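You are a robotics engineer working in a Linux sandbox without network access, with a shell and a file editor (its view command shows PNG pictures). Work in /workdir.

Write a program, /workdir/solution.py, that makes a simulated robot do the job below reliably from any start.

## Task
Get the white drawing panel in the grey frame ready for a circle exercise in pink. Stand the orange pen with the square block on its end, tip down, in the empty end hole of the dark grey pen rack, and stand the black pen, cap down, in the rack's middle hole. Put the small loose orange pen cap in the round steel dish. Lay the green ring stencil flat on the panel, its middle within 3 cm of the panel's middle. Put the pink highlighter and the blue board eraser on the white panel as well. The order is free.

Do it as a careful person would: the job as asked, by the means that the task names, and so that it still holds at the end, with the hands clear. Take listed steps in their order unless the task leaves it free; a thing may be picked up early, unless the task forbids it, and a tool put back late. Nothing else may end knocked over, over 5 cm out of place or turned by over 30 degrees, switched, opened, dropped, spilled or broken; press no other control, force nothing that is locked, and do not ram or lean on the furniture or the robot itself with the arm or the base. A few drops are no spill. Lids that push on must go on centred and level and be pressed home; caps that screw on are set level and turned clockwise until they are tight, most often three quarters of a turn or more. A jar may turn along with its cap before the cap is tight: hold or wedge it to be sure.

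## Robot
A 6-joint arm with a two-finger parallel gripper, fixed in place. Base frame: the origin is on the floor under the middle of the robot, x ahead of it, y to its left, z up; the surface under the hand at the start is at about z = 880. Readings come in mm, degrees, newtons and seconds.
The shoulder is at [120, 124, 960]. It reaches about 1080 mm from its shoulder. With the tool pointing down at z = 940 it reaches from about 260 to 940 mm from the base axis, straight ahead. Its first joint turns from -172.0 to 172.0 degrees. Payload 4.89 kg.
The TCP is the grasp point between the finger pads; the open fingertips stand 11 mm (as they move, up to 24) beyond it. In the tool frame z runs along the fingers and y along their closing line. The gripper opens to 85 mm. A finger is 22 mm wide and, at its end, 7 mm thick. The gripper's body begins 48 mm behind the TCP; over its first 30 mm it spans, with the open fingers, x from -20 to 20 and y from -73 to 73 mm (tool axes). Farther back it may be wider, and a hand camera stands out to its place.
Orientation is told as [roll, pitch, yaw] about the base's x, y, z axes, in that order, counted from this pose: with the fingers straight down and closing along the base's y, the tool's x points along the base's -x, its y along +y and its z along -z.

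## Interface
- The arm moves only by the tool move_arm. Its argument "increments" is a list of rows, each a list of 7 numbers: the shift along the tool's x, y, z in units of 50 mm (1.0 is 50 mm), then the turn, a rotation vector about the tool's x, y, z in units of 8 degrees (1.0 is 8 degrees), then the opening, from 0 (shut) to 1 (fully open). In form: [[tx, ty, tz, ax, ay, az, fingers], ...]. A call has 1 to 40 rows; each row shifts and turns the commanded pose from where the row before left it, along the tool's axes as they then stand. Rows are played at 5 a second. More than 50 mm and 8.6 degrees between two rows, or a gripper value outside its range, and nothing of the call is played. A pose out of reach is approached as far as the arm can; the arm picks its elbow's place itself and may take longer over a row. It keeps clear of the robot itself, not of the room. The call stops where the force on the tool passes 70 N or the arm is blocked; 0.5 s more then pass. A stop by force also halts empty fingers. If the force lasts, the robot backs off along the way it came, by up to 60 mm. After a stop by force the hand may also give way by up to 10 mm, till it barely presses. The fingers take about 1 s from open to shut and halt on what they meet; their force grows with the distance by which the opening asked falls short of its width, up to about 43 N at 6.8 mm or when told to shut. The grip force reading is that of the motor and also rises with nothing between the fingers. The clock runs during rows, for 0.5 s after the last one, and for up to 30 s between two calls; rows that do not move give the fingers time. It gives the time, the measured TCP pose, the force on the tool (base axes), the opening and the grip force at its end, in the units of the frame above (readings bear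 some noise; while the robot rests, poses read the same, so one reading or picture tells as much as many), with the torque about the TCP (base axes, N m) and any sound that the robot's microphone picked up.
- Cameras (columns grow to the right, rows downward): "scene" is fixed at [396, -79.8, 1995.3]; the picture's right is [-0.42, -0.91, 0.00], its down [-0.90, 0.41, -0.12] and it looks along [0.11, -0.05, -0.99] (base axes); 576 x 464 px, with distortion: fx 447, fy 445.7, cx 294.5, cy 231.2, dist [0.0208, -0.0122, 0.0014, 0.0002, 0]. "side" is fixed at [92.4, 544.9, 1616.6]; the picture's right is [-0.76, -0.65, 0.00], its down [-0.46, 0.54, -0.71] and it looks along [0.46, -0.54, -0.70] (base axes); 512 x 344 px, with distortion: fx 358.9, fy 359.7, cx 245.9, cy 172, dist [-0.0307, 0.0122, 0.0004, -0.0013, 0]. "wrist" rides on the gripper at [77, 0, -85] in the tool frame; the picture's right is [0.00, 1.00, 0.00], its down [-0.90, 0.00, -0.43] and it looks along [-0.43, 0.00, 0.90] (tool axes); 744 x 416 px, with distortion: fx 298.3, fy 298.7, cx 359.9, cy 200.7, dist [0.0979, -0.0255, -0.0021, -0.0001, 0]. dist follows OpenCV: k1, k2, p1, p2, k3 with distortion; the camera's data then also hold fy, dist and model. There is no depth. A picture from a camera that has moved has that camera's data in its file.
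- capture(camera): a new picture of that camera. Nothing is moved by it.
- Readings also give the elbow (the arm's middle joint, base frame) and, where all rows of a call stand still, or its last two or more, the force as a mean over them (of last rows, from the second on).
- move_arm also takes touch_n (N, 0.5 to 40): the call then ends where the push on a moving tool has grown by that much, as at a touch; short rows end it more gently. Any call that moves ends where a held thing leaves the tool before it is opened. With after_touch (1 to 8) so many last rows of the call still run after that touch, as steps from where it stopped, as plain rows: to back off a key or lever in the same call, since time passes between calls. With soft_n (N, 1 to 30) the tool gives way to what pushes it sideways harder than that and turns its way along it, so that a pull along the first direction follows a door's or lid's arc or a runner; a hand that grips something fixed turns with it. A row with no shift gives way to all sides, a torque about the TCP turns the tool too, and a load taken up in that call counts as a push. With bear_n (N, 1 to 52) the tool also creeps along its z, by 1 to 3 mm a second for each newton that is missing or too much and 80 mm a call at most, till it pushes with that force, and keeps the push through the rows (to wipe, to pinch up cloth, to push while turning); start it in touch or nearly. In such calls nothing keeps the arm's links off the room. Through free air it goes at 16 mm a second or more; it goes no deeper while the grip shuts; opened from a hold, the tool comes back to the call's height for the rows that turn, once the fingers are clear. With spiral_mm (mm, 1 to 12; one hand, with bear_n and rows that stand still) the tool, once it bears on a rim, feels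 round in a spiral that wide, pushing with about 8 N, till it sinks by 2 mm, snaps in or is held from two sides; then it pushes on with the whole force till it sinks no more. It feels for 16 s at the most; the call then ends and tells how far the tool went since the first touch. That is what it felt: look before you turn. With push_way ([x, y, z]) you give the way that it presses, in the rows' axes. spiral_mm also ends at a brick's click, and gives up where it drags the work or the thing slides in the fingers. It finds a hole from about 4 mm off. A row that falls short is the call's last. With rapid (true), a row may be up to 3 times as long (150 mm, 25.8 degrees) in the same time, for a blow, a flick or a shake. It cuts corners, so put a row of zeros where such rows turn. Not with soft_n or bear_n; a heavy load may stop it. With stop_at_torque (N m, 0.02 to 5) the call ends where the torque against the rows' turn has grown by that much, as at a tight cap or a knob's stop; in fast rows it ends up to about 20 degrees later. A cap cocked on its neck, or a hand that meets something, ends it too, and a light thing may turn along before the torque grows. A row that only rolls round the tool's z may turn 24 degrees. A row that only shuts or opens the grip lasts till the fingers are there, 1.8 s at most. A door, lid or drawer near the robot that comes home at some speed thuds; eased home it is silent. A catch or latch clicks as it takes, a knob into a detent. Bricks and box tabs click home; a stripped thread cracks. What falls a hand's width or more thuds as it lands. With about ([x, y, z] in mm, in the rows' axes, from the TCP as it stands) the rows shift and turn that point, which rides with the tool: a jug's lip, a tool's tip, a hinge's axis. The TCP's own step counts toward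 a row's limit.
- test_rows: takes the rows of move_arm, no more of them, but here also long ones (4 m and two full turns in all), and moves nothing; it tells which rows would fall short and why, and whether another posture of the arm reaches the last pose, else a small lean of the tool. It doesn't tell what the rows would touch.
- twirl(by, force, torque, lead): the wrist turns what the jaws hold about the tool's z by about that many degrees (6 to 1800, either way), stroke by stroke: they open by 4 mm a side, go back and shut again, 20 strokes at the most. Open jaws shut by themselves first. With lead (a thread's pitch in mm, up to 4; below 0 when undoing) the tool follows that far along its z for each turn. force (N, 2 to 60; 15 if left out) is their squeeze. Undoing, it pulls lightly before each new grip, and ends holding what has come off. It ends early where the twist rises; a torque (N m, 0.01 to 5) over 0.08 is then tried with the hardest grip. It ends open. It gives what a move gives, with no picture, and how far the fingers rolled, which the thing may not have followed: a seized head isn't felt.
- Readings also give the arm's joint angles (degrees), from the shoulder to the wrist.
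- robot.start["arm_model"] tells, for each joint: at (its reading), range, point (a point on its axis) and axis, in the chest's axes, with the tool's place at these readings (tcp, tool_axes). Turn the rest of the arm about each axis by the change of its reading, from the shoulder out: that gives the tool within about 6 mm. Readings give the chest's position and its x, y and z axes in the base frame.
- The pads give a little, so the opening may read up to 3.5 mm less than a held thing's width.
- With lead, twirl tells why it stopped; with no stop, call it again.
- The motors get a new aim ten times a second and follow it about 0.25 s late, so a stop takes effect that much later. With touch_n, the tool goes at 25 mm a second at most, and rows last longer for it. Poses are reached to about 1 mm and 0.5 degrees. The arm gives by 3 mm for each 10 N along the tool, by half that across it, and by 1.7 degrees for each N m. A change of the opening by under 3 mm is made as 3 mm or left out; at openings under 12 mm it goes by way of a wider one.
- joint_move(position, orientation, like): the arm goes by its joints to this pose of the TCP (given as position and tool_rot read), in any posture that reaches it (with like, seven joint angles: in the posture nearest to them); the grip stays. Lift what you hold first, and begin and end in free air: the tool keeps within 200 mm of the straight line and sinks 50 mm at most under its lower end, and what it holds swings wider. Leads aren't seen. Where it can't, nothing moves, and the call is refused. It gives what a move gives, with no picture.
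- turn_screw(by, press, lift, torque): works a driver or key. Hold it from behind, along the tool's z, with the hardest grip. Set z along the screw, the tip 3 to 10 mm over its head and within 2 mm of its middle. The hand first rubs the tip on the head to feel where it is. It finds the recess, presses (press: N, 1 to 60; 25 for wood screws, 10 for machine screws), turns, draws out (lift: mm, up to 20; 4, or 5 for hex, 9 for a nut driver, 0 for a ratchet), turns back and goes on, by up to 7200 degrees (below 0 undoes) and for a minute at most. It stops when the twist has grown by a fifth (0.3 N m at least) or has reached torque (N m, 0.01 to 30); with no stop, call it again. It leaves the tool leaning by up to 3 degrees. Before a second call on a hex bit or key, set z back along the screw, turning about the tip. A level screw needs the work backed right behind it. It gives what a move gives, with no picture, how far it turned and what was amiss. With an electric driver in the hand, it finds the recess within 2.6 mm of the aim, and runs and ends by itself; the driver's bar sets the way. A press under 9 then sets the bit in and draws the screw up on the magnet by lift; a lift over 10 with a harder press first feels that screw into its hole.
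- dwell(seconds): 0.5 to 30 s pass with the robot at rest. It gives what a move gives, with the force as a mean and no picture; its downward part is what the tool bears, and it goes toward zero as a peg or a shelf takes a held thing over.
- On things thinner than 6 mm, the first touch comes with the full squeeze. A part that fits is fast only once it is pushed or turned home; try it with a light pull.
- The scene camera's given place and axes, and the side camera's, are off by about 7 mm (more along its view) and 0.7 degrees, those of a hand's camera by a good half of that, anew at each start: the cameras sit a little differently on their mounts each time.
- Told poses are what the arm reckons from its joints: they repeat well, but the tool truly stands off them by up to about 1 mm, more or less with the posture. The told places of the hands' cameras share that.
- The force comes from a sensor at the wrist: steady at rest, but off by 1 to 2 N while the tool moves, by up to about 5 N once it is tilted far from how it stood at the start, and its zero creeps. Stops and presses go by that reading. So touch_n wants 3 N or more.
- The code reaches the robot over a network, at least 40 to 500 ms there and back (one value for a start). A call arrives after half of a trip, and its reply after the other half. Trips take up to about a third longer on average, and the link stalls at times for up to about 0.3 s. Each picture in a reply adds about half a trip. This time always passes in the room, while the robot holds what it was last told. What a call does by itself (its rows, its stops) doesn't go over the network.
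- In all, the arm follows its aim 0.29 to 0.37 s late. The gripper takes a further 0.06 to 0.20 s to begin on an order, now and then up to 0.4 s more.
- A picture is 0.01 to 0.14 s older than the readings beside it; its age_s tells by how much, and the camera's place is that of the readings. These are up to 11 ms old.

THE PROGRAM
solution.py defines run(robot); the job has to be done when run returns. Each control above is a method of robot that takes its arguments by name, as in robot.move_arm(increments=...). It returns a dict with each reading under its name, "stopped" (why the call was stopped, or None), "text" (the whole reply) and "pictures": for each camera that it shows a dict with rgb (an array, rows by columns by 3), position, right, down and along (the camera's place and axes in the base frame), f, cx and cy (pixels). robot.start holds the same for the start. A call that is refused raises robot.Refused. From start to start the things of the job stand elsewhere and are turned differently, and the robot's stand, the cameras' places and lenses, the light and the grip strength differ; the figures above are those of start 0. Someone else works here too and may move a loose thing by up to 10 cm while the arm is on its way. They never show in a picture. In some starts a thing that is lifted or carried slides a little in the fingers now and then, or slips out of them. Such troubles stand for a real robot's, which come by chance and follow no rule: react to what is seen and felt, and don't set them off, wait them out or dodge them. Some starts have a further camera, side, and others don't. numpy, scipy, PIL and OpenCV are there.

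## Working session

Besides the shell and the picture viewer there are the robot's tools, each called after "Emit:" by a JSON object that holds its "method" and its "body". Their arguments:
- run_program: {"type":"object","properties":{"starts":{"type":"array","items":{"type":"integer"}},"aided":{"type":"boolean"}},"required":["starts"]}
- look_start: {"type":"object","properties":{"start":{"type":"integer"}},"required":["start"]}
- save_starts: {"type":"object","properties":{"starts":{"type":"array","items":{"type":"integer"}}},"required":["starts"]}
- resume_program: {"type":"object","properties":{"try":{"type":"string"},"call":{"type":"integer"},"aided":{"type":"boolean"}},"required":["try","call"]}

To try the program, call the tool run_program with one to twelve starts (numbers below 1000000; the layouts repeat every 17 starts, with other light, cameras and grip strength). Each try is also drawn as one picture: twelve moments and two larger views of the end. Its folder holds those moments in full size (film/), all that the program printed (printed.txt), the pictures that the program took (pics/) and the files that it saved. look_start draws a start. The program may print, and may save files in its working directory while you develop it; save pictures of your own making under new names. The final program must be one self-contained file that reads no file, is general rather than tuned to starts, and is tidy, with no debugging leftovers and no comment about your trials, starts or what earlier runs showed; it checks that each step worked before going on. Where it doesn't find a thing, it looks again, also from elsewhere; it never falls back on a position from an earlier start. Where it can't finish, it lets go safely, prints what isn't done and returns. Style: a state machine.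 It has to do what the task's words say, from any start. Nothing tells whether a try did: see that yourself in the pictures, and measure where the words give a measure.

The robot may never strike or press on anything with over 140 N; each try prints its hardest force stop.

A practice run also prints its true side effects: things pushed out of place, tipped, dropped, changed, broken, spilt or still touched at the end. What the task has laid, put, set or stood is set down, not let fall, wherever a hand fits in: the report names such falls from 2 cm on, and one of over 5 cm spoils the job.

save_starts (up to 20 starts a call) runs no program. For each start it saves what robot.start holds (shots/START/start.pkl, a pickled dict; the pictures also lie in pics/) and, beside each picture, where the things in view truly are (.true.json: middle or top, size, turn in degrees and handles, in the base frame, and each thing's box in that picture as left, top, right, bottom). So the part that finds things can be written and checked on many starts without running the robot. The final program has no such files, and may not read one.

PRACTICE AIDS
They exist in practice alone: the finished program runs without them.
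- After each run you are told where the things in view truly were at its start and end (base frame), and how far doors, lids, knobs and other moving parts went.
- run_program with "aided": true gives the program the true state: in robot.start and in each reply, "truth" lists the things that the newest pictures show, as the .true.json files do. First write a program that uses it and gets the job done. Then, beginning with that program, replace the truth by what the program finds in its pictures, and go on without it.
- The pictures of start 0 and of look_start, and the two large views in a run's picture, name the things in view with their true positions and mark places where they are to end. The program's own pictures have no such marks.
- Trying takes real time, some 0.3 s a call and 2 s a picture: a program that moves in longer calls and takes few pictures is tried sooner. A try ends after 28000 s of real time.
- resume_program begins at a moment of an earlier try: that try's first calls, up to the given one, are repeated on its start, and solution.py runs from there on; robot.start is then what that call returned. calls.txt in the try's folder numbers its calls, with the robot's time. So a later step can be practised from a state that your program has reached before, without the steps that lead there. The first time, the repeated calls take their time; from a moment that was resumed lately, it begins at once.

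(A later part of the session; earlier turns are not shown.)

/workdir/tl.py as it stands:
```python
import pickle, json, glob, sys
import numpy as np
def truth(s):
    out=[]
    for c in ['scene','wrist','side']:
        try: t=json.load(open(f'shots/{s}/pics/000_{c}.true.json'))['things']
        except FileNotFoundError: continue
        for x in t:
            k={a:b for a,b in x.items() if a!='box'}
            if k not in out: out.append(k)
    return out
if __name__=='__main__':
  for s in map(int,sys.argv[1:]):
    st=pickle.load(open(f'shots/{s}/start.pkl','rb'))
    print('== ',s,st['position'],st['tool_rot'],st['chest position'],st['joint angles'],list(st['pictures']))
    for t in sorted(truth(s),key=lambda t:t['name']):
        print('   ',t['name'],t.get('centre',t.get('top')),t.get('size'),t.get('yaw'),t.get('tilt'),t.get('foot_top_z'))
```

```bash
cd /workdir && cat src/g_job.py && cat t_plan.py
```

```text
# --------------------------------------------------------------------------
# The job
# --------------------------------------------------------------------------

TASKS = {
    "cap": "put the orange pen cap in the dish",
    "black pen": "stand the black pen in the rack's middle hole",
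    "orange pen": "stand the orange pen in the rack's end hole",
    "eraser": "put the eraser on the panel",
    "highlighter": "put the highlighter on the panel",
    "ring": "lay the ring stencil in the middle of the panel",
}
MOST_TRIES = 9
PARKING_RADIUS, PARKING_HEIGHT, PARKING_YAWS = 480.0, 230.0, (80.0, -65.0)


class State(Enum):
    SURVEY = auto()
    CALIBRATE = auto()
    CHOOSE = auto()
    FIND = auto()
    APPROACH = auto()
    GRASP = auto()
    CARRY = auto()
    INSERT = auto()
    SET_DOWN = auto()
    RELEASE = auto()
    RECOVER = auto()
    FINISH = auto()
    DONE = auto()


class Job:
    """Each state has a method of its name, which gives the next state or raises a Setback."""

    def __init__(self, robot):
        self.arm, self.bench = Arm(robot), Bench()
        self.scene = View(robot.start["pictures"]["scene"])
        self.planner = Planner(self.bench, self.arm.tool.inverse() @ View(robot.start["pictures"]["wrist"]).told)
        self.ready = False
        self.name = "bench"
        self.waiting, self.done, self.tries = list(TASKS), set(), Counter()
        self.handled = False
        self.grip = self.delivery = self.held = None

    def run(self):
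        state = State.SURVEY
        while state is not State.DONE:
            try:
                state = getattr(self, state.name.lower())()
            except (Setback, self.arm.robot.Refused) as setback:
                print(f"{self.name}, {state.name.lower()}: {setback}")
                self.tries[self.name] += 1
                hopeless = self.tries[self.name] > MOST_TRIES + 4
                state = State.DONE if hopeless or state is State.FINISH else State.RECOVER
        for name, task in TASKS.items():
            print("done:" if name in self.done else "NOT done:", task)

    # ---- States

    def survey(self):
        """Gets a first idea of the bench from the scene camera."""
        for yaw in PARKING_YAWS:
            self.swing_to(yaw)
            view = self.arm.look("scene")
            for name in MODELS:
                found = self.bench.search(view, name, self.scene_middle(), 850.0)
                if found and name not in self.bench.seen:
                    self.bench.note(name, found[0])
            if "panel" in self.bench.seen and "rack" in self.bench.seen:
                return State.CALIBRATE
        raise Setback("the panel and the rack are not both in sight")

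    def calibrate(self):
        """Finds how the wrist camera sits, then the exact places of panel and rack."""
        middle = (self.bench.pose("panel").at + self.bench.pose("rack").at) / 2
        views = [self.look_at(middle, *wish) for wish in
                 [(330, 0, 70), (330, -18, 0), (330, 0, -70), (330, 35, 0), (470, 0, 0)]]
        calibration = calibrate_mount(views, middle)
        if calibration is None:
            raise Setback("too few marks were seen on the bench")
        self.arm.mount_error = self.arm.mount_error @ calibration[0]
        self.bench.height = calibration[1]
        self.locate("panel")
        self.bench.orient_rack(self.locate("rack"))
        self.ready = True
        return State.CHOOSE

    def choose(self):
        """Goes through the tasks until a whole round finds nothing to do."""
        if not self.waiting and self.handled:
            self.waiting, self.handled = list(TASKS), False
        self.waiting = [name for name in self.waiting if self.tries[name] <= MOST_TRIES]
        if not self.waiting:
            return State.FINISH
        self.name = self.waiting.pop(0)
        return State.FIND

    def find(self):
        """Finds the thing and sees whether it is where it belongs."""
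        self.done.discard(self.name)
        if not self.stands_in_rack():
            self.locate(self.name)
        if self.bench.in_place(self.name):
            self.done.add(self.name)
            return State.CHOOSE
        if self.tries[self.name] >= MOST_TRIES:
            return State.CHOOSE
        return State.APPROACH

    def approach(self):
        """Hovers over the thing, and follows it if it has moved.  What is blocked waits for the next round."""
        if self.name == "cap" or self.name in HOLE_OF:
            self.locate("dish" if self.name == "cap" else "rack")
        for looks in range(5):
            plan = self.planner.transfer(self.name, self.arm.tool)
            if not plan:
                print(f"{self.name}: there is no clear way to move it now")
                return State.CHOOSE
            self.grip, self.delivery = plan
            hover, tool = self.grip.hover, self.arm.tool
            if looks and length(hover.at - tool.at) < 20 and angle_between(hover, tool) < 10:
                return State.GRASP
            self.travel(hover)
            if not self.bench.notice(self.arm.look(), self.name, self.bench.pose(self.name).at, 130.0):
                raise Setback("it is not where it was")
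        raise Setback("it keeps moving")

    def grasp(self):
        """Lowers the open fingers round the thing, to a touch of the bench if it is low, and shuts them."""
        arm, grip, handling = self.arm, self.grip, HANDLING[self.name]
        self.handled = True
        self.tries[self.name] += 1
        arm.set_opening(handling.opening)
        arm.go(grip.tool.shifted(DESCENT * Z))
        spare = grip.tool(fingertips(handling.opening))[:, 2].min() - grip.floor
        touched = arm.lower(DESCENT + (spare + 6.0 if grip.gap < 3.0 else 0.0))
        if touched and arm.tool.at[2] > grip.tool.at[2] - spare + 4.0:
            raise Setback("the fingers met something on their way down")
        if touched and grip.gap:
            arm.go(arm.tool.shifted(spare * Z))
        arm.set_opening(handling.squeeze)
        self.held = grip.held
        self.check_hold()
        return State.CARRY

    def carry(self):
        self.arm.follow(*self.delivery.way)
        self.check_hold()
        if self.name == "cap":
            self.follow_dish()
        return State.INSERT if self.delivery.upright else State.SET_DOWN

    def insert(self):
        """Sees how the pen sits in the fingers and where the hole is, then feels the pen in."""
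        hole, model = self.bench.hole(HOLE_OF[self.name]), self.bench.seen[self.name].model
        ahead = turn(Z, bearing(self.arm.tool.axes[:, 2])) @ X
        for nudge in (0, 0, 3, -3, 6, -6):
            self.hold_over(hole, HIGH_OVER_HOLE)
            self.held = fit_held(self.arm.look(), model, self.arm.tool, self.held)
            self.hold_over(hole, LOW_OVER_HOLE)
            hole = fit_hole(self.arm.look(), hole)
            self.hold_over(hole + nudge * ahead, LOW_OVER_HOLE)
            touched = self.arm.lower(LOW_OVER_HOLE + HOLE_DEPTH + 8)
            self.check_hold()
            depth = hole[2] - (self.arm.tool @ self.held)(-model.half[0] * X)[2]
            if depth > HOLE_DEPTH - (15 if touched else 0):
                return State.RELEASE
            self.arm.go(self.arm.tool.shifted((max(depth, 0) + LOW_OVER_HOLE) * Z))
        raise Setback("the pen does not go into its hole")

    def set_down(self):
        end = self.delivery.goal @ self.held.inverse()
        self.arm.lower(self.arm.tool.at[2] - end.at[2] + 8.0)
        if self.arm.tool.at[2] > end.at[2] + 20.0:
            self.arm.go(self.arm.tool.shifted(15 * Z))
            raise Setback("something is in its place")
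        return State.RELEASE

    def release(self):
        self.bench.seen[self.name].pose = self.arm.tool @ self.held
        self.let_go()
        return State.FIND

    def recover(self):
        """Lays down what is still held, and brings the hand into free air."""
        if self.held is not None:
            self.arm.play([np.zeros(6)] * 2)
            sighting = self.bench.seen[self.name]
            sighting.pose = self.arm.tool @ self.held
            if self.holding() and self.tries[self.name] <= MOST_TRIES + 1:
                places = self.planner.resting_places(self.name, sighting.model, sighting.pose.at)
                self.delivery = self.planner.delivery(self.name, sighting.model, self.arm.tool, self.held, places)
                if self.delivery:
                    return State.CARRY
            if self.holding():
                self.arm.lower(120.0)
            sighting.pose = self.bench.resting(sighting.model, *sighting.pose.at[:2], sighting.pose.yaw)
            self.let_go()
        elif self.arm.tool.at[2] < self.bench.height + 100:
            self.let_go()
        if not self.ready:
            return State.SURVEY if self.tries[self.name] < 4 else State.DONE
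        return State.FIND if self.tries[self.name] <= MOST_TRIES else State.CHOOSE

    def finish(self):
        """Brings the hand clear of everything."""
        self.swing_to(0.0)
        return State.DONE

    # ---- Looking

    def scene_middle(self):
        camera = self.scene.camera
        return camera((0, 0, (self.bench.height - camera.at[2]) / camera.axes[2, 2]))

    def look_at(self, point, distance=320.0, tilt=0.0, swing=0.0):
        for pose in itertools.islice(self.planner.viewpoints(point, distance, tilt, swing), 4):
            way = self.planner.travel(self.arm.tool, pose)
            if way:
                self.arm.follow(*way)
                return self.arm.look()
        raise Setback("there is no clear way to look there")

    def places_to_search(self, name):
        """Where it was last, where the scene camera sees its like, then all over the bench."""
        if name in self.bench.seen:
            last = self.bench.pose(name).at_height(self.bench.height).at
            yield last, 320.0, 0.0, 0.0
            yield last, 380.0, 20.0, 60.0
        self.swing_to(PARKING_YAWS[0])
        for sighting in self.bench.search(self.arm.look("scene"), name, self.scene_middle(), 850.0)[:2]:
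            yield sighting.pose.at, 320.0, 0.0, 0.0
        for x, y in [(-300, 200), (-300, -150), (-300, -550), (20, -500), (20, -100)]:
            yield self.bench.pose("panel")((x, y, 0)), 460.0, 10.0, 0.0

    def locate(self, name):
        """Finds a thing in the middle of a close view, and gives that view."""
        for point, distance, tilt, swing in self.places_to_search(name):
            for _ in range(3):
                view = self.look_at(point, distance, tilt, swing)
                if not self.bench.notice(view, name, point, 0.7 * distance):
                    break
                if distance < 400 and length((self.bench.pose(name).at - point)[:2]) < 70:
                    self.bench.refresh(view, name)
                    return view
                point, distance = self.bench.pose(name).at, min(distance, 380.0)
        self.bench.seen.pop(name, None) if name in TASKS else None
        self.tries[self.name] += 3
        raise Setback(f"the {name} is not to be seen")

    def stands_in_rack(self):
        """Looks into the rack for a pen that was last seen close to its hole."""
        if self.name not in HOLE_OF or self.name not in self.bench.seen:
            return False
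        hole, sighting = self.bench.hole(HOLE_OF[self.name]), self.bench.seen[self.name]
        if length((sighting.pose.at - hole)[:2]) > 40:
            return False
        standing = fit_standing(self.look_at(hole + 30 * Z, 250.0, 50.0), sighting.model, hole)
        sighting.pose = standing or self.bench.resting(sighting.model, hole[0], hole[1], 0.0)
        return standing is not None

    def follow_dish(self):
        """Makes sure that the dish is still under the cap."""
        before = self.bench.pose("dish").at
        if length((self.delivery.goal.at - before)[:2]) > 10:
            return
        if not self.bench.notice(self.arm.look(), "dish", before, 130.0):
            raise Setback("the dish is not where it was")
        if length(self.bench.pose("dish").at - before) > 15:
            raise Setback("the dish has been moved")

    # ---- Moving and holding

    def travel(self, goal):
        way = self.planner.travel(self.arm.tool, goal)
        if not way:
            raise Setback("there is no clear way there")
        self.arm.follow(*way)

    def swing_to(self, yaw):
        """Draws the arm in and swings it round, high over the bench."""
        def parked(at_yaw):
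            return Pose(SHOULDER + turn(Z, at_yaw) @ (PARKING_RADIUS, 0, PARKING_HEIGHT), leaning(at_yaw))

        if "panel" in self.bench.seen:
            self.travel(parked(np.clip(outward(self.arm.tool.at), -60.0, 20.0)))
        here = self.arm.tool.at - SHOULDER
        first, last = (bearing(here), length(here[:2]), here[2], 0.0), (yaw, PARKING_RADIUS, PARKING_HEIGHT, 1.0)
        arc = [(*(SHOULDER + turn(Z, angle) @ (radius, 0, height)), share, share)
               for angle, radius, height, share in np.linspace(first, last, 2 + int(abs(yaw - first[0]) / 35))]
        self.arm.follow(*Move(self.arm.tool, parked(yaw)).way(arc))

    def holding(self):
        handling = HANDLING[self.name]
        return abs(self.arm.opening - handling.width) < 4.5 and self.arm.opening > handling.squeeze + 2.0

    def check_hold(self):
        if not self.holding():
            raise Setback(f"the fingers are {self.arm.opening:.0f} mm apart")

    def hold_over(self, point, height):
        """Holds the pen upright with its tip over a point."""
        pen = self.arm.tool @ self.held
        hinge = np.degrees(np.cross(pen.axes[:, 0], Z))
        axes = pen.axes if length(hinge) < 1.2 else turn(hinge, 1.0) @ pen.axes
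        middle = point + height * Z + self.bench.seen[self.name].model.half[0] * axes[:, 0]
        self.arm.go(Pose(middle, axes) @ self.held.inverse())

    def let_go(self):
        """Opens a little, draws the hand back along the fingers and opens it wide."""
        self.held = None
        self.arm.set_opening(min(max(self.arm.opening + 12.0, 24.0), FULL_OPENING))
        self.arm.go(self.arm.tool @ Pose(-WITHDRAWAL * Z, np.eye(3)))
        self.arm.set_opening(FULL_OPENING)


def run(robot):
    Job(robot).run()
import pickle,sys,time,numpy as np
from prog import *
from vis import things,load,bench as bf
from tl import truth
np.set_printoptions(precision=0,suppress=True,linewidth=200)
def setup(s):
    b=Bench(); c,R=bf(s); yaw=bearing(R[:,0]); T={}
    for k in [s%17]+[k for k in range(100,140) if k%17==s%17]: T={**things(k),**T}
    b.note('panel',Sighting(MODELS['panel'][0],Pose(c+880*Z,R)))
    def put(n,p,y): m=MODELS[n][0]; b.note(n,Sighting(m,b.resting(m,p[0],p[1],y)))
    put('rack',c+R@[-258,-324,0],yaw+90); put('cap',c+R@[-258,-5,0],0); put('black pen',c+R@[-370,-96,0],yaw); put('orange pen',c+R@[11,93,0],yaw+17)
    for n in ('dish','ring','eraser','highlighter'): put(n,*T[n])
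    return b
if __name__=='__main__':
  for s in map(int,sys.argv[1:]):
    b=setup(s); st=pickle.load(open(f'shots/{s}/start.pkl','rb'))
    class R: start=st
    tool=Arm(R).tool; P=Planner(b,tool.inverse()@View(st['pictures']['wrist']).told)
    print('==',s); tool=Pose(SHOULDER+(480,0,230),leaning(0))
    for n in ['cap','black pen','orange pen','orange pen','eraser','highlighter','ring']:
        t0=time.time()
        vp=next(P.viewpoints(b.pose(n).at,320,0,0),None); w=vp and P.travel(tool,vp)
        if not w: print('  no view',n,vp); continue
        r=P.transfer(n,vp)
        if not r: print('  ',n,'NO PLAN',round(time.time()-t0,1)); continue
        g,d=r
        w2=P.travel(vp,g.hover)
        at,ax=d.way; lows=np.array([Pose(a,x)(g.held(hull(b.seen[n].model)))[:,2].min() for a,x in zip(at,ax)])-880
        e=Rotation.from_matrix(g.tool.axes@TOOL_DOWN).as_euler('yxz',degrees=True); end=d.goal@g.held.inverse()
        print(f'   {n:12s} rows {len(w[0])}/{w2 and len(w2[0])}/{len(at)} lean {e} gap {g.gap} off {g.held.at[0]:.0f} h {np.median(lows):.0f}/{lows.max():.0f} goal {b.pose("panel").inverse()(d.goal.at)} yaw {wrap(bearing(end.axes[:,1])-90-b.pose("panel").yaw):.0f} t={time.time()-t0:.1f}')
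        b.seen[n].pose=d.goal; tool=end@Pose(-WITHDRAWAL*Z,np.eye(3))
```

```bash
cd /workdir && cat src/a_head.py src/b_models.py src/d_cell.py
```

```text
"""Gets the drawing panel ready for a circle exercise.

The scene camera gives a first idea of where things are.  The wrist camera is
then calibrated on the bench, and each thing is found from close by, by fitting
the outline of its model to the picture.  A state machine (class Job) takes the
things in turn: find, grasp, carry low, set down by touch, check.

Lengths are in mm, angles in degrees, places in the robot's base frame.
"""

import heapq
import itertools
from collections import Counter
from dataclasses import dataclass
from enum import Enum, auto
from functools import cached_property

import cv2
import numpy as np
from scipy.ndimage import map_coordinates
from scipy.optimize import least_squares, minimize
from scipy.spatial.transform import Rotation


class Setback(Exception):
    """A step did not work out."""


# --------------------------------------------------------------------------
# Geometry
# --------------------------------------------------------------------------

X, Y, Z = np.eye(3)
TOOL_DOWN = np.diag([-1.0, 1.0, -1.0])


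def turn(axis, degrees):
    return cv2.Rodrigues(np.radians(degrees) * np.asarray(axis, float))[0]


def turn_vector(axes):
    return np.degrees(Rotation.from_matrix(axes).as_rotvec())


def wrap(degrees):
    return (degrees + 180.0) % 360.0 - 180.0


def bearing(vector):
    return float(np.degrees(np.arctan2(vector[1], vector[0])))


def length(vector):
    return float(np.linalg.norm(vector))


def ramp(value, zero, one):
    return np.clip((value - zero) / (one - zero), 0.0, 1.0)


@dataclass
class Pose:
    """A place and three axes (the columns of a matrix)."""

    at: np.ndarray
    axes: np.ndarray

    def __call__(self, points):
        return np.asarray(points, float) @ self.axes.T + self.at

    def __matmul__(self, other):
        return Pose(self(other.at), self.axes @ other.axes)

    def inverse(self):
        return Pose(-self.at @ self.axes, self.axes.T)

    def shifted(self, by):
        return Pose(self.at + by, self.axes)

    def at_height(self, z):
        return self.shifted((z - self.at[2]) * Z)

    @property
    def yaw(self):
        return bearing(self.axes[:, 0])


def box(x, y, z):
    return np.array(list(itertools.product(x, y, z)), float)


def disc(radius, z, x=0.0):
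    angle = np.linspace(0, 2 * np.pi, 32, endpoint=False)
    return np.column_stack([x + radius * np.cos(angle), radius * np.sin(angle), np.full(32, z)])


def rod(start, end, radius):
    """A cylinder along x."""
    return np.vstack([disc(radius, x)[::2, [2, 0, 1]] for x in (start, end)])


# --------------------------------------------------------------------------
# What the things look like
# --------------------------------------------------------------------------

BENCH_HEIGHT = 880.0
PANEL_HALF, PANEL_TOP = np.array([84.0, 134.0]), 5.0
FRAME_HALF, FRAME_TOP = np.array([106.0, 156.0]), 10.0
RACK_HALF, RACK_TOP = np.array([106.0, 31.0]), 68.0
HOLE_PITCH, HOLE_RADIUS, HOLE_DEPTH = 42.0, 8.5, 62.0
PEN_RADIUS, PEN_TOP = 5.6, 152.0
DISH_RADIUS, DISH_TOP, DISH_FLOOR_RADIUS, DISH_FLOOR = 73.0, 42.0, 62.0, 14.0
RING_OUTER, RING_INNER = 36.0, 25.0


@dataclass
class Part:
    """A convex piece of one look, and how much it counts; below 0 it is an opening in another."""

    look: str
    points: np.ndarray
    weight: float = 1.0


@dataclass
class Model:
    """A thing in one way of resting.  Its x runs along its length, a pen's from tip to rear.

    half: its half size.  rests: where along x it touches down, and how high its
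    origin's line then is.  period: the turn after which it looks the same (0 if round).
    """

    parts: list
    half: tuple
    rests: tuple
    period: float
    detail: float = 3.0
    least_fit: float = 0.5


def ring_model():
    parts = [Part("green", disc(RING_OUTER, 0.5)), Part("green", disc(RING_INNER, 0.5), -1.0)]
    return Model(parts, (RING_OUTER, RING_OUTER, 1.0), ((0.0, 1.0),), 0.0)


def dish_model():
    parts = [Part("edge", disc(DISH_RADIUS, DISH_TOP)), Part("edge", disc(DISH_FLOOR_RADIUS, DISH_FLOOR), -1.0)]
    return Model(parts, (DISH_RADIUS, DISH_RADIUS, DISH_TOP), ((0.0, 0.0),), 0.0, detail=5.0)


def panel_model():
    x, y = PANEL_HALF
    parts = [Part("white", box((-x, x), (-y, y), (FRAME_TOP - 2.0,)))]
    return Model(parts, (*FRAME_HALF, FRAME_TOP), ((0.0, 0.0),), 180.0, detail=9.0)


def rack_model():
    x, y = RACK_HALF
    parts = [Part("dark", box((-x, x), (-y, y), (0.0, RACK_TOP)))]
    return Model(parts, (x, y, RACK_TOP), ((0.0, 0.0),), 180.0, detail=5.0)


MODELS = {
    "panel": [panel_model()],
    "rack": [rack_model()],
    "dish": [dish_model()],
    "ring": [ring_model()],
    "eraser": [
        Model([Part("blue", box((-49.5, 49.5), (-20.5, 20.5), (-7.0, 13.0)))],
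              (51.0, 22.0, 14.0), ((-40.0, 14.0), (40.0, 14.0)), 180.0, least_fit=0.4)
    ],
    "highlighter": [
        Model([Part("pink", rod(-58, 58, 8.5))], (67.0, 8.5, 8.5), ((-50.0, 8.5), (50.0, 8.5)), 180.0)
    ],
    "cap": [
        Model([Part("vermilion", rod(-13.5, 13.5, PEN_RADIUS)[:, [1, 2, 0]])],
              (PEN_RADIUS, PEN_RADIUS, 13.5), ((0.0, 13.5),), 0.0),
        Model([Part("vermilion", rod(-13.5, 13.5, PEN_RADIUS))],
              (13.5, PEN_RADIUS, PEN_RADIUS), ((0.0, PEN_RADIUS),), 180.0),
    ],
    "black pen": [
        Model([Part("slim", rod(-72.5, 41.5, PEN_RADIUS)), Part("beige", rod(49, 67.5, PEN_RADIUS), 2.5)],
              (72.5, PEN_RADIUS, PEN_RADIUS), ((-65.0, PEN_RADIUS), (65.0, PEN_RADIUS)), 360.0)
    ],
    "orange pen": [
        Model([Part("orange", rod(-49.5, 39.5, PEN_RADIUS)),
               Part("orange", box((43.5, 68.5), (-12.5, 12.5), (-12.5, 12.5)))],
              (68.5, 12.5, 12.5), ((-49.5, PEN_RADIUS), (43.5, 12.5)), 360.0)
    ],
}
HOLE = Model([Part("black", disc(HOLE_RADIUS, 0.0))], (HOLE_RADIUS, HOLE_RADIUS, 0.0), (), 0.0)


@dataclass
class Sighting:
    model: Model
    pose: Pose
    fit: float = 0.0


def hull(model):
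    """Points on the outside of a thing."""
    x, y, z = model.half
    if not model.period:
        return np.vstack([disc(x, -z)[::2], disc(x, z)[::2]])
    return box(np.linspace(-x, x, 11), (-y, y), (-z, z))


# --------------------------------------------------------------------------
# The bench and what is on it
# --------------------------------------------------------------------------

# The bench and what is bolted to it, from the middle of the drawing frame (x away from
# the bench's front edge).  Fixtures: x, y, yaw, half length, half width, bottom, top.
WORK_AREA = np.array([(-450.0, 330.0), (-795.0, 445.0)])
FIXTURES = [
    (-79, 222, 45, 62, 24, 0, 285),      # wire stands
    (21, 272, 45, 62, 24, 0, 305),
    (-160, 425, 0, 26, 26, 0, 1200),     # posts
    (-160, -775, 0, 26, 26, 0, 1200),
    (-151, 401, 0, 50, 50, 290, 520),    # guard switch
    (400, 425, 0, 560, 16, 0, 1200),     # side walls
    (400, -775, 0, 560, 16, 0, 1200),
    (400, 270, 0, 150, 45, 0, 260),      # ramp
    (115, -700, 0, 52, 72, 0, 45),       # tray
    (25, -675, 0, 25, 110, 0, 28),       # wand
]


def obstacle(middle, yaw, half, bottom, top, corner=0.0, wall=0.0):
    """An upright prism with round corners; with a wall it is hollow."""
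    return [*middle[:2], np.cos(np.radians(yaw)), np.sin(np.radians(yaw)), *half[:2], bottom, top, corner, wall]


def distances(points, obstacles, widen=0.0):
    """From each point to the nearest obstacle, these being widened sideways."""
    x, y, cos, sin, half_x, half_y, bottom, top, corner, wall = np.array(obstacles, float).T
    dx, dy, z = points[..., 0, None] - x, points[..., 1, None] - y, points[..., 2, None]
    u = np.abs(dx * cos + dy * sin) - half_x + corner
    v = np.abs(dy * cos - dx * sin) - half_y + corner
    flat = np.hypot(np.maximum(u, 0), np.maximum(v, 0)) + np.minimum(np.maximum(u, v), 0) - corner
    flat = np.where(wall > 0, np.abs(flat + wall / 2) - wall / 2, flat) - widen
    steep = np.maximum(bottom - z, z - top)
    apart = np.hypot(np.maximum(flat, 0), np.maximum(steep, 0)) + np.minimum(np.maximum(flat, steep), 0)
    return apart.min(axis=-1)


class Bench:
    """Where things were last seen."""

    def __init__(self):
        self.height = BENCH_HEIGHT
        self.seen = {}

    def pose(self, name):
        return self.seen[name].pose

    def note(self, name, sighting):
        """Keeps the panel's x pointing away from the robot, and the rack's as it was."""
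        pose = sighting.pose
        if name == "panel":
            ahead = pose.at * (1, 1, 0)
        elif name == "rack" and name in self.seen:
            ahead = self.pose(name).axes[:, 0]
        else:
            ahead = pose.axes[:, 0]
        if pose.axes[:, 0] @ ahead < 0:
            sighting.pose = Pose(pose.at, turn(Z, 180) @ pose.axes)
        self.seen[name] = sighting

    def covers(self, points, margin=0.0):
        if "panel" not in self.seen:
            return np.ones(np.shape(points)[:-1], bool)
        local = self.pose("panel").inverse()(points)[..., :2]
        return np.all((local > WORK_AREA[:, 0] + margin) & (local < WORK_AREA[:, 1] - margin), axis=-1)

    def surface(self, points):
        """The height of what a small thing would rest on at these points."""
        heights = np.zeros(np.shape(points)[:-1])
        if "panel" in self.seen:
            local = np.abs(self.pose("panel").inverse()(points)[..., :2])
            heights[np.all(local < FRAME_HALF, axis=-1)] = FRAME_TOP
            heights[np.all(local < PANEL_HALF, axis=-1)] = PANEL_TOP
        if "dish" in self.seen:
            heights[np.linalg.norm((points - self.pose("dish").at)[..., :2], axis=-1) < DISH_FLOOR_RADIUS] = DISH_FLOOR
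        return self.height + heights

    def resting(self, model, x, y, yaw):
        """The pose of a thing that rests at this place."""
        pose = Pose(np.array([x, y, self.height]), turn(Z, yaw))
        if model.rests[0][1] == 0:
            return pose
        heights = [self.surface(pose(along * X)) + above for along, above in model.rests]
        if len(heights) == 1:
            return pose.at_height(heights[0])
        (first, _), (second, _) = model.rests
        slope = (heights[1] - heights[0]) / (second - first)
        tilted = Pose(pose.at, pose.axes @ turn(Y, -np.degrees(np.arcsin(slope))))
        return tilted.at_height(heights[0] - slope * first)

    def hole(self, index):
        """The mouth of a hole of the rack; 0 is the middle one, 2 the end one that is empty at first."""
        return self.pose("rack")((index * HOLE_PITCH, 0.0, RACK_TOP))

    def obstacles(self, without=()):
        floor = self.height
        found = [obstacle(SHOULDER, 0, (BASE_RADIUS, BASE_RADIUS), 0, SHOULDER[2] + 110, BASE_RADIUS)]
        for name, sighting in self.seen.items():
            pose, half = sighting.pose, sighting.model.half
            if name in without:
                continue
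            if name == "panel":
                found.append(obstacle(pose.at, pose.yaw, FRAME_HALF, floor - 50, floor + FRAME_TOP,
                                      wall=FRAME_HALF[0] - PANEL_HALF[0]))
                found += [obstacle(pose((x, y, 0)), pose.yaw + yaw, size, floor + bottom - 50, floor + top)
                          for x, y, yaw, *size, bottom, top in FIXTURES]
            elif name == "rack":
                found.append(obstacle(pose.at, pose.yaw, RACK_HALF, floor - 50, floor + RACK_TOP))
                radius = PEN_RADIUS + 3
                found += [obstacle(self.hole(index), 0, (radius, radius), floor, floor + PEN_TOP, radius)
                          for index in (-2, -1, 1)]
            elif name == "dish":
                found.append(obstacle(pose.at, 0, (DISH_RADIUS + 3,) * 2, floor - 50, floor + DISH_TOP,
                                      DISH_RADIUS + 3, DISH_RADIUS + 3 - DISH_FLOOR_RADIUS))
            else:
                flat = Pose(pose.at, turn(Z, pose.yaw))
                size = np.abs(flat.inverse()(pose(box(*[(-h, h) for h in half])))).max(axis=0)
                corner = 0.0 if sighting.model.period else min(size[:2])
                found.append(obstacle(pose.at, pose.yaw, size, floor - 50, pose.at[2] + size[2], corner))
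        return found

    def refit(self, view, model, x, y, yaw):
        """Fits a resting thing to a picture, from a place near by."""
        def place(change):
            shift = turn(Z, yaw) @ (change[0], change[1], 0.0)
            return self.resting(model, x + shift[0], y + shift[1], yaw + sum(change[2:]))

        scales = [1.0, 1.0] + [np.degrees(1.5 / max(model.half[:2]))] * bool(model.period)
        return fit_outline(view, model, place, scales)

    def search(self, view, name, middle, radius):
        """All that looks like the thing within this radius, the best first."""
        found = []
        for rank, model in enumerate(MODELS[name]):
            height = self.height + (model.rests[0][1] or 0.6 * model.half[2])
            for place in likely_places(view, model, middle, radius, height, self.covers, 3):
                sighting = self.refit(view, model, *place)
                sighting.fit -= 0.04 * rank
                if sighting.fit > model.least_fit:
                    found.append(sighting)
        return sorted(found, key=lambda sighting: -sighting.fit)

    def notice(self, view, name, middle, radius):
        """Notes the thing if a close view shows it clearly."""
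        found = self.search(view, name, middle, radius)
        if not found or found[0].fit < found[0].model.least_fit + 0.1:
            return False
        self.note(name, found[0])
        return True

    def refresh(self, view, besides):
        """Notes where the other loose things in a close view now are."""
        for name, sighting in list(self.seen.items()):
            pose, model = sighting.pose, sighting.model
            if name in (besides, "panel") or pose.axes[2, 0] > 0.9 or view.pixel_size(pose.at) > 1.5:
                continue
            fit, in_view = outline_fit(view, model, pose, model.detail)
            if in_view > 0.95 and fit < model.least_fit:
                self.notice(view, name, pose.at, 130.0)

    def orient_rack(self, view):
        """Turns the rack's x toward the end hole that is empty, and so black in its middle."""
        light = [view.sample(view.light, view.project(self.hole(index) + disc(3.0, 0.0))).mean()
                 for index in (-2, 2)]
        if light[0] < light[1]:
            self.seen["rack"].pose = self.pose("rack") @ Pose(np.zeros(3), turn(Z, 180))

    def in_place(self, name):
        pose, on_panel = self.pose(name), self.pose("panel").inverse()
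        if name.endswith("pen"):
            return pose.axes[2, 0] > 0.9
        if name == "cap":
            return "dish" in self.seen and length((pose.at - self.pose("dish").at)[:2]) < DISH_FLOOR_RADIUS - 4
        if name == "ring":
            return length(on_panel(pose.at)[:2]) < 21.0
        edges = on_panel(pose(hull(self.seen[name].model)))[:, :2]
        return (np.all(np.abs(edges) < PANEL_HALF + 1) and np.all(np.abs(edges.mean(axis=0)) < PANEL_HALF - 16)
                and np.linalg.norm(edges, axis=1).min() > RING_OUTER + 14)
```

```bash
cd /workdir && cat src/e_arm.py src/z_debug.py; cat lg.sh ed.py
```

```text
# --------------------------------------------------------------------------
# The arm's shape, and ways that keep it clear
# --------------------------------------------------------------------------

SHOULDER = np.array([60.0, 0.0, 960.0])
SIDE_OFFSET, UPPER_ARM, FOREARM, WRIST_LINK, TOOL_LENGTH = 134.0, 425.0, 392.0, 100.0, 242.0
JOINT_RANGES = np.array([(-166, 166), (-52, 108), (14, 152), (-60, 265), (25, 139), (-170, 170)])
BASE_RADIUS, LINK_RADIUS = 175.0, 62.0
FULL_OPENING = 85.0


def posture(at, axes):
    """The joint angles for a series of tool poses, and points along the arm's outer links."""
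    def dot(first, second):
        return np.sum(first * second, axis=-1)

    pointing = axes[:, :, 2]
    wrist = at - TOOL_LENGTH * pointing - SHOULDER
    aside = np.arcsin(SIDE_OFFSET / np.maximum(np.hypot(wrist[:, 0], wrist[:, 1]), SIDE_OFFSET))
    swing = np.arctan2(wrist[:, 1], wrist[:, 0]) - aside
    ahead = np.column_stack([np.cos(swing), np.sin(swing), 0 * swing])
    side = np.cross(Z, ahead)
    link = np.cross(pointing, side)
    link /= np.linalg.norm(link, axis=1, keepdims=True) + 1e-9
    end = wrist - WRIST_LINK * link - SIDE_OFFSET * side
    bend = np.arccos(np.clip((dot(end, end) - UPPER_ARM ** 2 - FOREARM ** 2) / (2 * UPPER_ARM * FOREARM), -1, 1))
    lean = np.arctan2(dot(end, ahead), end[:, 2]) - np.arctan2(FOREARM * np.sin(bend),
                                                               UPPER_ARM + FOREARM * np.cos(bend))
    nod = lean + bend + np.arctan2(link[:, 2], dot(link, ahead))
    spin = np.arctan2(dot(link, axes[:, :, 1]), -dot(link, axes[:, :, 0]))
    joints = np.degrees(np.column_stack([swing, lean, bend, nod, np.arccos(dot(pointing, side)), spin]))
    elbow = UPPER_ARM * (np.sin(lean)[:, None] * ahead + np.cos(lean)[:, None] * Z)
    points = [wrist, wrist - 40 * pointing, wrist - WRIST_LINK * link, wrist - 1.3 * WRIST_LINK * link,
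              end + 65 * side, end - 35 * side] + [end + share * (elbow - end) for share in np.arange(0, 1.1, 0.2)]
    return joints, np.stack(points, axis=1) + SHOULDER


def joint_margin(joints, links):
    """By how many degrees the joints are within their ranges, and clear of the robot's mast and its head."""
    swing, lean = joints[:, :2].T
    limits = [swing - np.interp(lean, [-8, 0, 30, 40], [-103, -107, -107, -112]),
              swing - np.interp(links[:, 4, 2], [1350, 1380, 1470], [-120, -103, -84]),
              lean - np.interp(swing, [18, 26, 40, 80, 100], [-52, -24, -14, -9, -3])]
    return np.column_stack([joints - JOINT_RANGES[:, 0], JOINT_RANGES[:, 1] - joints, *limits]).min(axis=1)


def hand_shape(opening):
    """Balls (x, y, z, radius) that fill the gripper and its camera, in the tool's frame."""
    tip, inner = finger_reach(opening), opening / 2
    pad = [(x, inner + 3.5, tip - back, 4.0) for x in (-7, 0, 7) for back in (4, 12, 21, 30)]
    links = [(x, y, z, 12.0) for x in (-8, 8) for y, z in
             [(inner + 11, tip - 42), *np.linspace((inner + 18, tip - 56), (60, -80), 4), (35, -80)]]
    finger = np.array(pad + links)
    body = [(0, 0, -88, 40), (0, 0, -125, 46), (0, 0, -165, 46), (0, 0, -205, 48),
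            (82, 0, -96, 32), (50, 0, -110, 28)]
    return np.vstack([finger, finger * (1, -1, 1, 1), body])


@dataclass
class Room:
    """What a hand of some shape has to keep clear of, and by how much sideways and in height."""

    obstacles: list
    floor: float
    shape: np.ndarray
    sideways: float
    above: float

    def slack(self, at, axes):
        """By how much each of a series of tool poses is clear and in reach."""
        joints, links = posture(at, axes)
        balls = np.concatenate([np.einsum("nij,kj->nki", axes, self.shape[:, :3]) + at[:, None], links], axis=1)
        radii = np.concatenate([self.shape[:, 3], np.full(links.shape[1], LINK_RADIUS)])
        apart = distances(balls, self.obstacles, self.sideways - self.above) - self.above
        slack = (np.minimum(apart, balls[..., 2] - self.floor + 2.0) - radii).min(axis=1)
        return np.minimum(slack, 5.0 * joint_margin(joints, links))

    def fits(self, *poses):
        return all(self.slack(pose.at[None], pose.axes[None])[0] > 0 for pose in poses)


class Move:
    """The tool's way from one pose to another.

    A station on it has five numbers: the place of the foot (a point that rides
    with the tool), and the shares of the turn about the vertical and of the lean.
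    """

    def __init__(self, start, goal, foot=(0.0, 0.0, 0.0)):
        self.foot = np.array(foot, float)
        self.ends = np.array([(*start(foot), 0, 0), (*goal(foot), 1, 1)])
        self.yaw, goal_yaw = self.unwound_yaw(start), self.unwound_yaw(goal)
        self.swing = goal_yaw - self.yaw
        self.stance = turn(Z, -self.yaw) @ start.axes
        self.lean = turn_vector(turn(Z, -goal_yaw) @ goal.axes @ self.stance.T)

    @staticmethod
    def unwound_yaw(pose):
        """The tool's yaw, counted so that going from one to another keeps the last joint in range."""
        joints = posture(pose.at[None], pose.axes[None])[0][0]
        rough = joints[0] - joints[-1]
        return rough + wrap(bearing(pose.axes[:, 1]) - 90 - rough)

    def poses(self, stations):
        """The tool's places and axes at these stations."""
        swings = Rotation.from_rotvec(np.radians(np.outer(self.yaw + stations[:, 3] * self.swing, Z)))
        leans = Rotation.from_rotvec(np.radians(np.outer(stations[:, 4], self.lean)))
        axes = (swings * leans).as_matrix() @ self.stance
        return stations[:, :3] - axes @ self.foot, axes

    def way(self, stations=None, step=44.0, turn_step=7.2):
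        """The poses through the stations, or straight to the goal; each stretch starts and ends gently."""
        stations = self.ends if stations is None else stations
        series = [np.array(stations[:1], float)]
        for first, second in zip(stations, stations[1:]):
            change = np.subtract(second, first)
            angle = abs(change[3] * self.swing) + abs(change[4]) * length(self.lean)
            steps = max((length(change[:3]) + np.radians(angle) * length(self.foot)) / step, angle / turn_step)
            shares = np.cumsum([0.4] + [1.0] * int(np.ceil(steps - 0.8)) + [0.4])
            series.append(first + np.outer(shares / shares[-1], change))
        return self.poses(np.vstack(series))

    def is_clear(self, room, first, second, least):
        for step in (80.0, 14.0):
            at, axes = self.way([first, second], step, 0.35 * step)
            if room.slack(at, axes).min() <= least or np.abs(np.diff(posture(at, axes)[0], axis=0)).max() > 180:
                return False
        return True

    def waypoints(self, heights):
        """Stations spread around the straight line, at these heights, with and without the lean."""
        first, last = self.ends[:, :2]
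        span = length(last - first) + 1e-6
        along = turn(Z, bearing(last - first))[:2, :2]
        places = [(*first, 0.0), (*last, 1.0)] + [(*(first + near[:2]), 0.0) for near in disc(100.0, 0.0)[::2]]
        for ahead, aside in itertools.product(np.arange(-150, span + 200, 90), np.arange(-360, 361, 90)):
            places.append((*(first + along @ (ahead, aside)), np.clip(ahead / span, 0, 1)))
        leans = (0, 1) if length(self.lean) > 15 else (1,)
        return [(x, y, z, share, lean) for x, y, share in places for z in heights for lean in leans]

    def search(self, room, heights, height_cost=0.0, allowed=None):
        """The stations of a short clear way (A*), or None.  It may be as tight as it is at the start."""
        least = np.clip(room.slack(*self.poses(self.ends[:1]))[0] - 1.0, -40.0, 0.0)
        if not height_cost and self.is_clear(room, *self.ends, least):
            return self.ends
        nodes = np.array(self.waypoints({*heights, *self.ends[:, 2]}))
        if allowed:
            nodes = nodes[allowed(nodes[:, :3])]
        free = np.concatenate([room.slack(*self.poses(part)) > 0 for part in np.array_split(nodes, 20)])
        nodes = np.vstack([self.ends, nodes[free]])
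        rate = 1 + height_cost * (np.maximum(nodes[:, 2] - min(heights), 0) + 0.5 * length(self.lean) * nodes[:, 4])
        turning = 2.0 * np.array([abs(self.swing), length(self.lean)])

        def costs_from(node):
            change = np.abs(nodes - nodes[node])
            flat = np.hypot(change[:, 0], change[:, 1])
            return flat * np.maximum(rate, rate[node]) + change[:, 2] + change[:, 3:] @ turning

        ahead = 1.3 * (np.linalg.norm(nodes[:, :3] - nodes[1, :3], axis=1) + (1 - nodes[:, 3:]) @ turning)
        queue, reached, checks = [(0.0, 0.0, (0,))], np.zeros(len(nodes), bool), 0
        while queue and checks < 900:
            _, cost, path = heapq.heappop(queue)
            node = path[-1]
            if reached[node]:
                continue
            checks += 1
            if node and not self.is_clear(room, nodes[path[-2]], nodes[node], 0.0 if path[-2] else least):
                continue
            if node == 1:
                return nodes[list(path)]
            reached[node] = True
            change, costs = nodes - nodes[node], cost + 40 + costs_from(node)
            in_line = (np.hypot(change[:, 0], change[:, 1]) < 1) | (np.abs(change[:, 2]) < 1)
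            for other in np.flatnonzero(in_line & (change[:, 4] >= 0) & ~reached):
                heapq.heappush(queue, (costs[other] + ahead[other], costs[other], (*path, other)))
        return None


# --------------------------------------------------------------------------
# The robot
# --------------------------------------------------------------------------


class Arm:
    """Moves the robot along poses and takes its pictures."""

    def __init__(self, robot):
        self.robot = robot
        self.reading = robot.start
        self.aim, self.asked = self.tool, FULL_OPENING
        self.mount_error = Pose(np.zeros(3), np.eye(3))

    @property
    def tool(self):
        axes = Rotation.from_euler("xyz", self.reading["tool_rot"], degrees=True).as_matrix() @ TOOL_DOWN
        return Pose(np.array(self.reading["position"], float), axes)

    @property
    def opening(self):
        return float(self.reading["opening"])

    def play(self, steps, **options):
        """Tells whether the steps ended at a touch; any other stop is a setback."""
        rows = [[*map(float, step), self.asked / FULL_OPENING] for step in steps]
        self.reading = self.robot.move_arm(increments=rows, **options)
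        stopped = self.reading["stopped"]
        if stopped or np.any(steps):
            self.aim = self.tool
        if stopped and not (options and "as was asked" in stopped):
            raise Setback(stopped)
        return bool(stopped)

    def follow(self, at, axes, **options):
        for first in range(1, len(at), 36):
            steps, here = [], self.aim
            for there in map(Pose, at[first:first + 36], axes[first:first + 36]):
                change = here.inverse() @ there
                shift, spin = change.at / 50.0, turn_vector(change.axes) / 8.0
                parts = int(max(length(shift), length(spin))) + 1
                steps += [np.concatenate([shift, spin]) / parts] * parts
                here = there
            if self.play((steps + [np.zeros(6)] * 2)[:40], **options):
                return True
        if length(self.tool.at - at[-1]) > 8.0 and not options:
            raise Setback("the arm fell short of a pose")
        return False

    def go(self, goal):
        self.follow(*Move(self.tool, goal).way())

    def lower(self, by):
        """Lowers the tool slowly, and tells whether it touched something."""
        return self.follow(*Move(self.tool, self.tool.shifted(-by * Z)).way(step=3.5), touch_n=4.0)

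    def set_opening(self, opening):
        self.asked = opening
        self.play([np.zeros(6)] * 3)

    def look(self, camera="wrist"):
        self.reading = {**self.reading, **self.robot.capture(camera=camera)}
        view = View(self.reading["pictures"][camera])
        if camera == "wrist":
            view.camera = view.told @ self.mount_error
            view.hide_fingers(self.tool, self.opening)
        return view




# ---- debugging wrapper (not part of the final program)
import time as _time, builtins as _b
_LOG = open("log.txt", "w")
_T = {"truth": [], "job": None, "n": 0}
np.set_printoptions(precision=1, suppress=True, linewidth=200)
def _log(*a):
    _LOG.write(" ".join(map(str, a)) + "\n"); _LOG.flush()
def print(*a):
    _log("PRINT", *a)
    if not str(a[0]).startswith("done"): _b.print(*a)
def _wrap(owner, name, after):
    old = getattr(owner, name) if not isinstance(owner, dict) else owner[name]
    def new(*a, **k):
        t = _time.process_time()
        try: r = old(*a, **k)
        except Setback as e:
            after(e, _time.process_time() - t, *a, **k); raise
        after(r, _time.process_time() - t, *a, **k); return r
    if isinstance(owner, dict): owner[name] = new
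    else: setattr(owner, name, new)
def _play(r, t, arm, steps, **o):
    d = arm.reading
    _log(f"    mv t={d['time']} n={len(steps)} {'touch ' if o else ''}{d['position']} {d['tool_rot']} F{d['contact_force']} o={d['opening']}/{arm.asked:.0f} g={d['grasp_force']}", d["stopped"] or "", d.get("sound", "") or "")
_wrap(Arm, "play", _play)
def _look(r, t, arm, camera="wrist"):
    _T["truth"] = arm.reading.get("truth", []); _T["n"] += 1; r.n = _T["n"]
    _log(f"   PIC {_T['n']} {camera} t={arm.reading['time']}")
_wrap(Arm, "look", _look)
_N = {"eraser": "board eraser", "ring": "circle stencil", "highlighter": "highlighter", "dish": "steel parts dish", "black pen": "worn pen", "rack": "pen rack", "orange pen": "pen", "cap": "pen cap", "panel": "drawing frame"}
def _err(name, pose):
    at = pose((4, 0, 0)) if name == "black pen" else pose.at
    c = [np.array(t["centre"]) - at for t in _T["truth"] if t["name"] == _N[name] and "centre" in t]
    return f"true-est {min(c, key=length)}" if c else ""
def _search(r, t, bench, view, name, middle, radius):
    _log(f"     search {name} r={radius:.0f} {t:.1f}s", [(round(float(s.fit), 2), s.pose.at.round().tolist(), round(s.pose.yaw)) for s in r[:3]], _err(name, r[0].pose) if r else "")
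_wrap(Bench, "search", _search)
_wrap(globals(), "calibrate_mount", lambda r, t, *a: _log("   calib", r and (r[0].at, turn_vector(r[0].axes) * 10, r[1]), f"{t:.1f}s"))
def _held(r, t, view, model, tool, held):
    if isinstance(r, Exception): return
    tip = -model.half[0] * X
    _log("   held: tip moved (world)", (tool @ r)(tip) - (tool @ held)(tip), "turn", turn_vector(held.axes.T @ r.axes), "fit", np.array(outline_fit(view, model, tool @ r, 3)) * 100, _err(_T["job"].name, tool @ r), f"{t:.1f}s")
_wrap(globals(), "fit_held", _held)
_wrap(globals(), "fit_hole", lambda r, t, view, hole: _log("   hole", r, "" if isinstance(r, Exception) else (r - hole, round(outline_fit(view, HOLE, Pose(r, np.eye(3)), 3)[0], 2))))
_old_fit = fit_outline
def fit_outline(view, model, place, scales, stiffness=0.0):
    r = _old_fit(view, model, place, scales, stiffness)
    if stiffness: _log(f"      fit {r.fit:.2f}")
    return r
_wrap(globals(), "fit_standing", lambda r, t, *a: _log("   standing", r and r.axes[:, 0] * 100))
_wrap(Planner, "transfer", lambda r, t, *a: _log(f"   plan {t:.1f}s", "" if not r or isinstance(r, Exception) else (r[0].tool.at, r[0].tool.axes[:, 2] * 100, r[0].gap, "goal", r[1].goal.at, len(r[1].way[0]))))
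for _s in State:
    if _s is not State.DONE:
        def _mk(n, old):
            def new(job):
                _T["job"] = job; _log(n.upper(), job.name); return old(job)
            return new
        setattr(Job, _s.name.lower(), _mk(_s.name, getattr(Job, _s.name.lower())))
#!/bin/bash
# lg.sh run name  -> the part of the log about one thing
awk -v n="$2" '/^[A-Z_]+ /&&!/^PRINT/{on=index($0,n)>0} on' runs/$1/log.txt | sed -e 's/stopped in row \([0-9]*\): the force.*/TOUCH/' -e 's/; the commanded pose.*//' -e 's/\.0\([],]\)/\1/g' -e 's/array//g' -e 's/np.float64//g' -e 's/^ *//' | cut -c1-190
def sub(f,a,b,n=1):
    p='/workdir/src/'+f; s=open(p).read()
    assert a in s,(f,a)
    assert n==0 or s.count(a)==n,(f,a,s.count(a))
    open(p,'w').write(s.replace(a,b))
def between(f,a,b,new):
    p='/workdir/src/'+f; s=open(p).read()
    i=s.index(a); j=s.index(b,i+1) if b else len(s)
    open(p,'w').write(s[:i]+new+s[j:])
```

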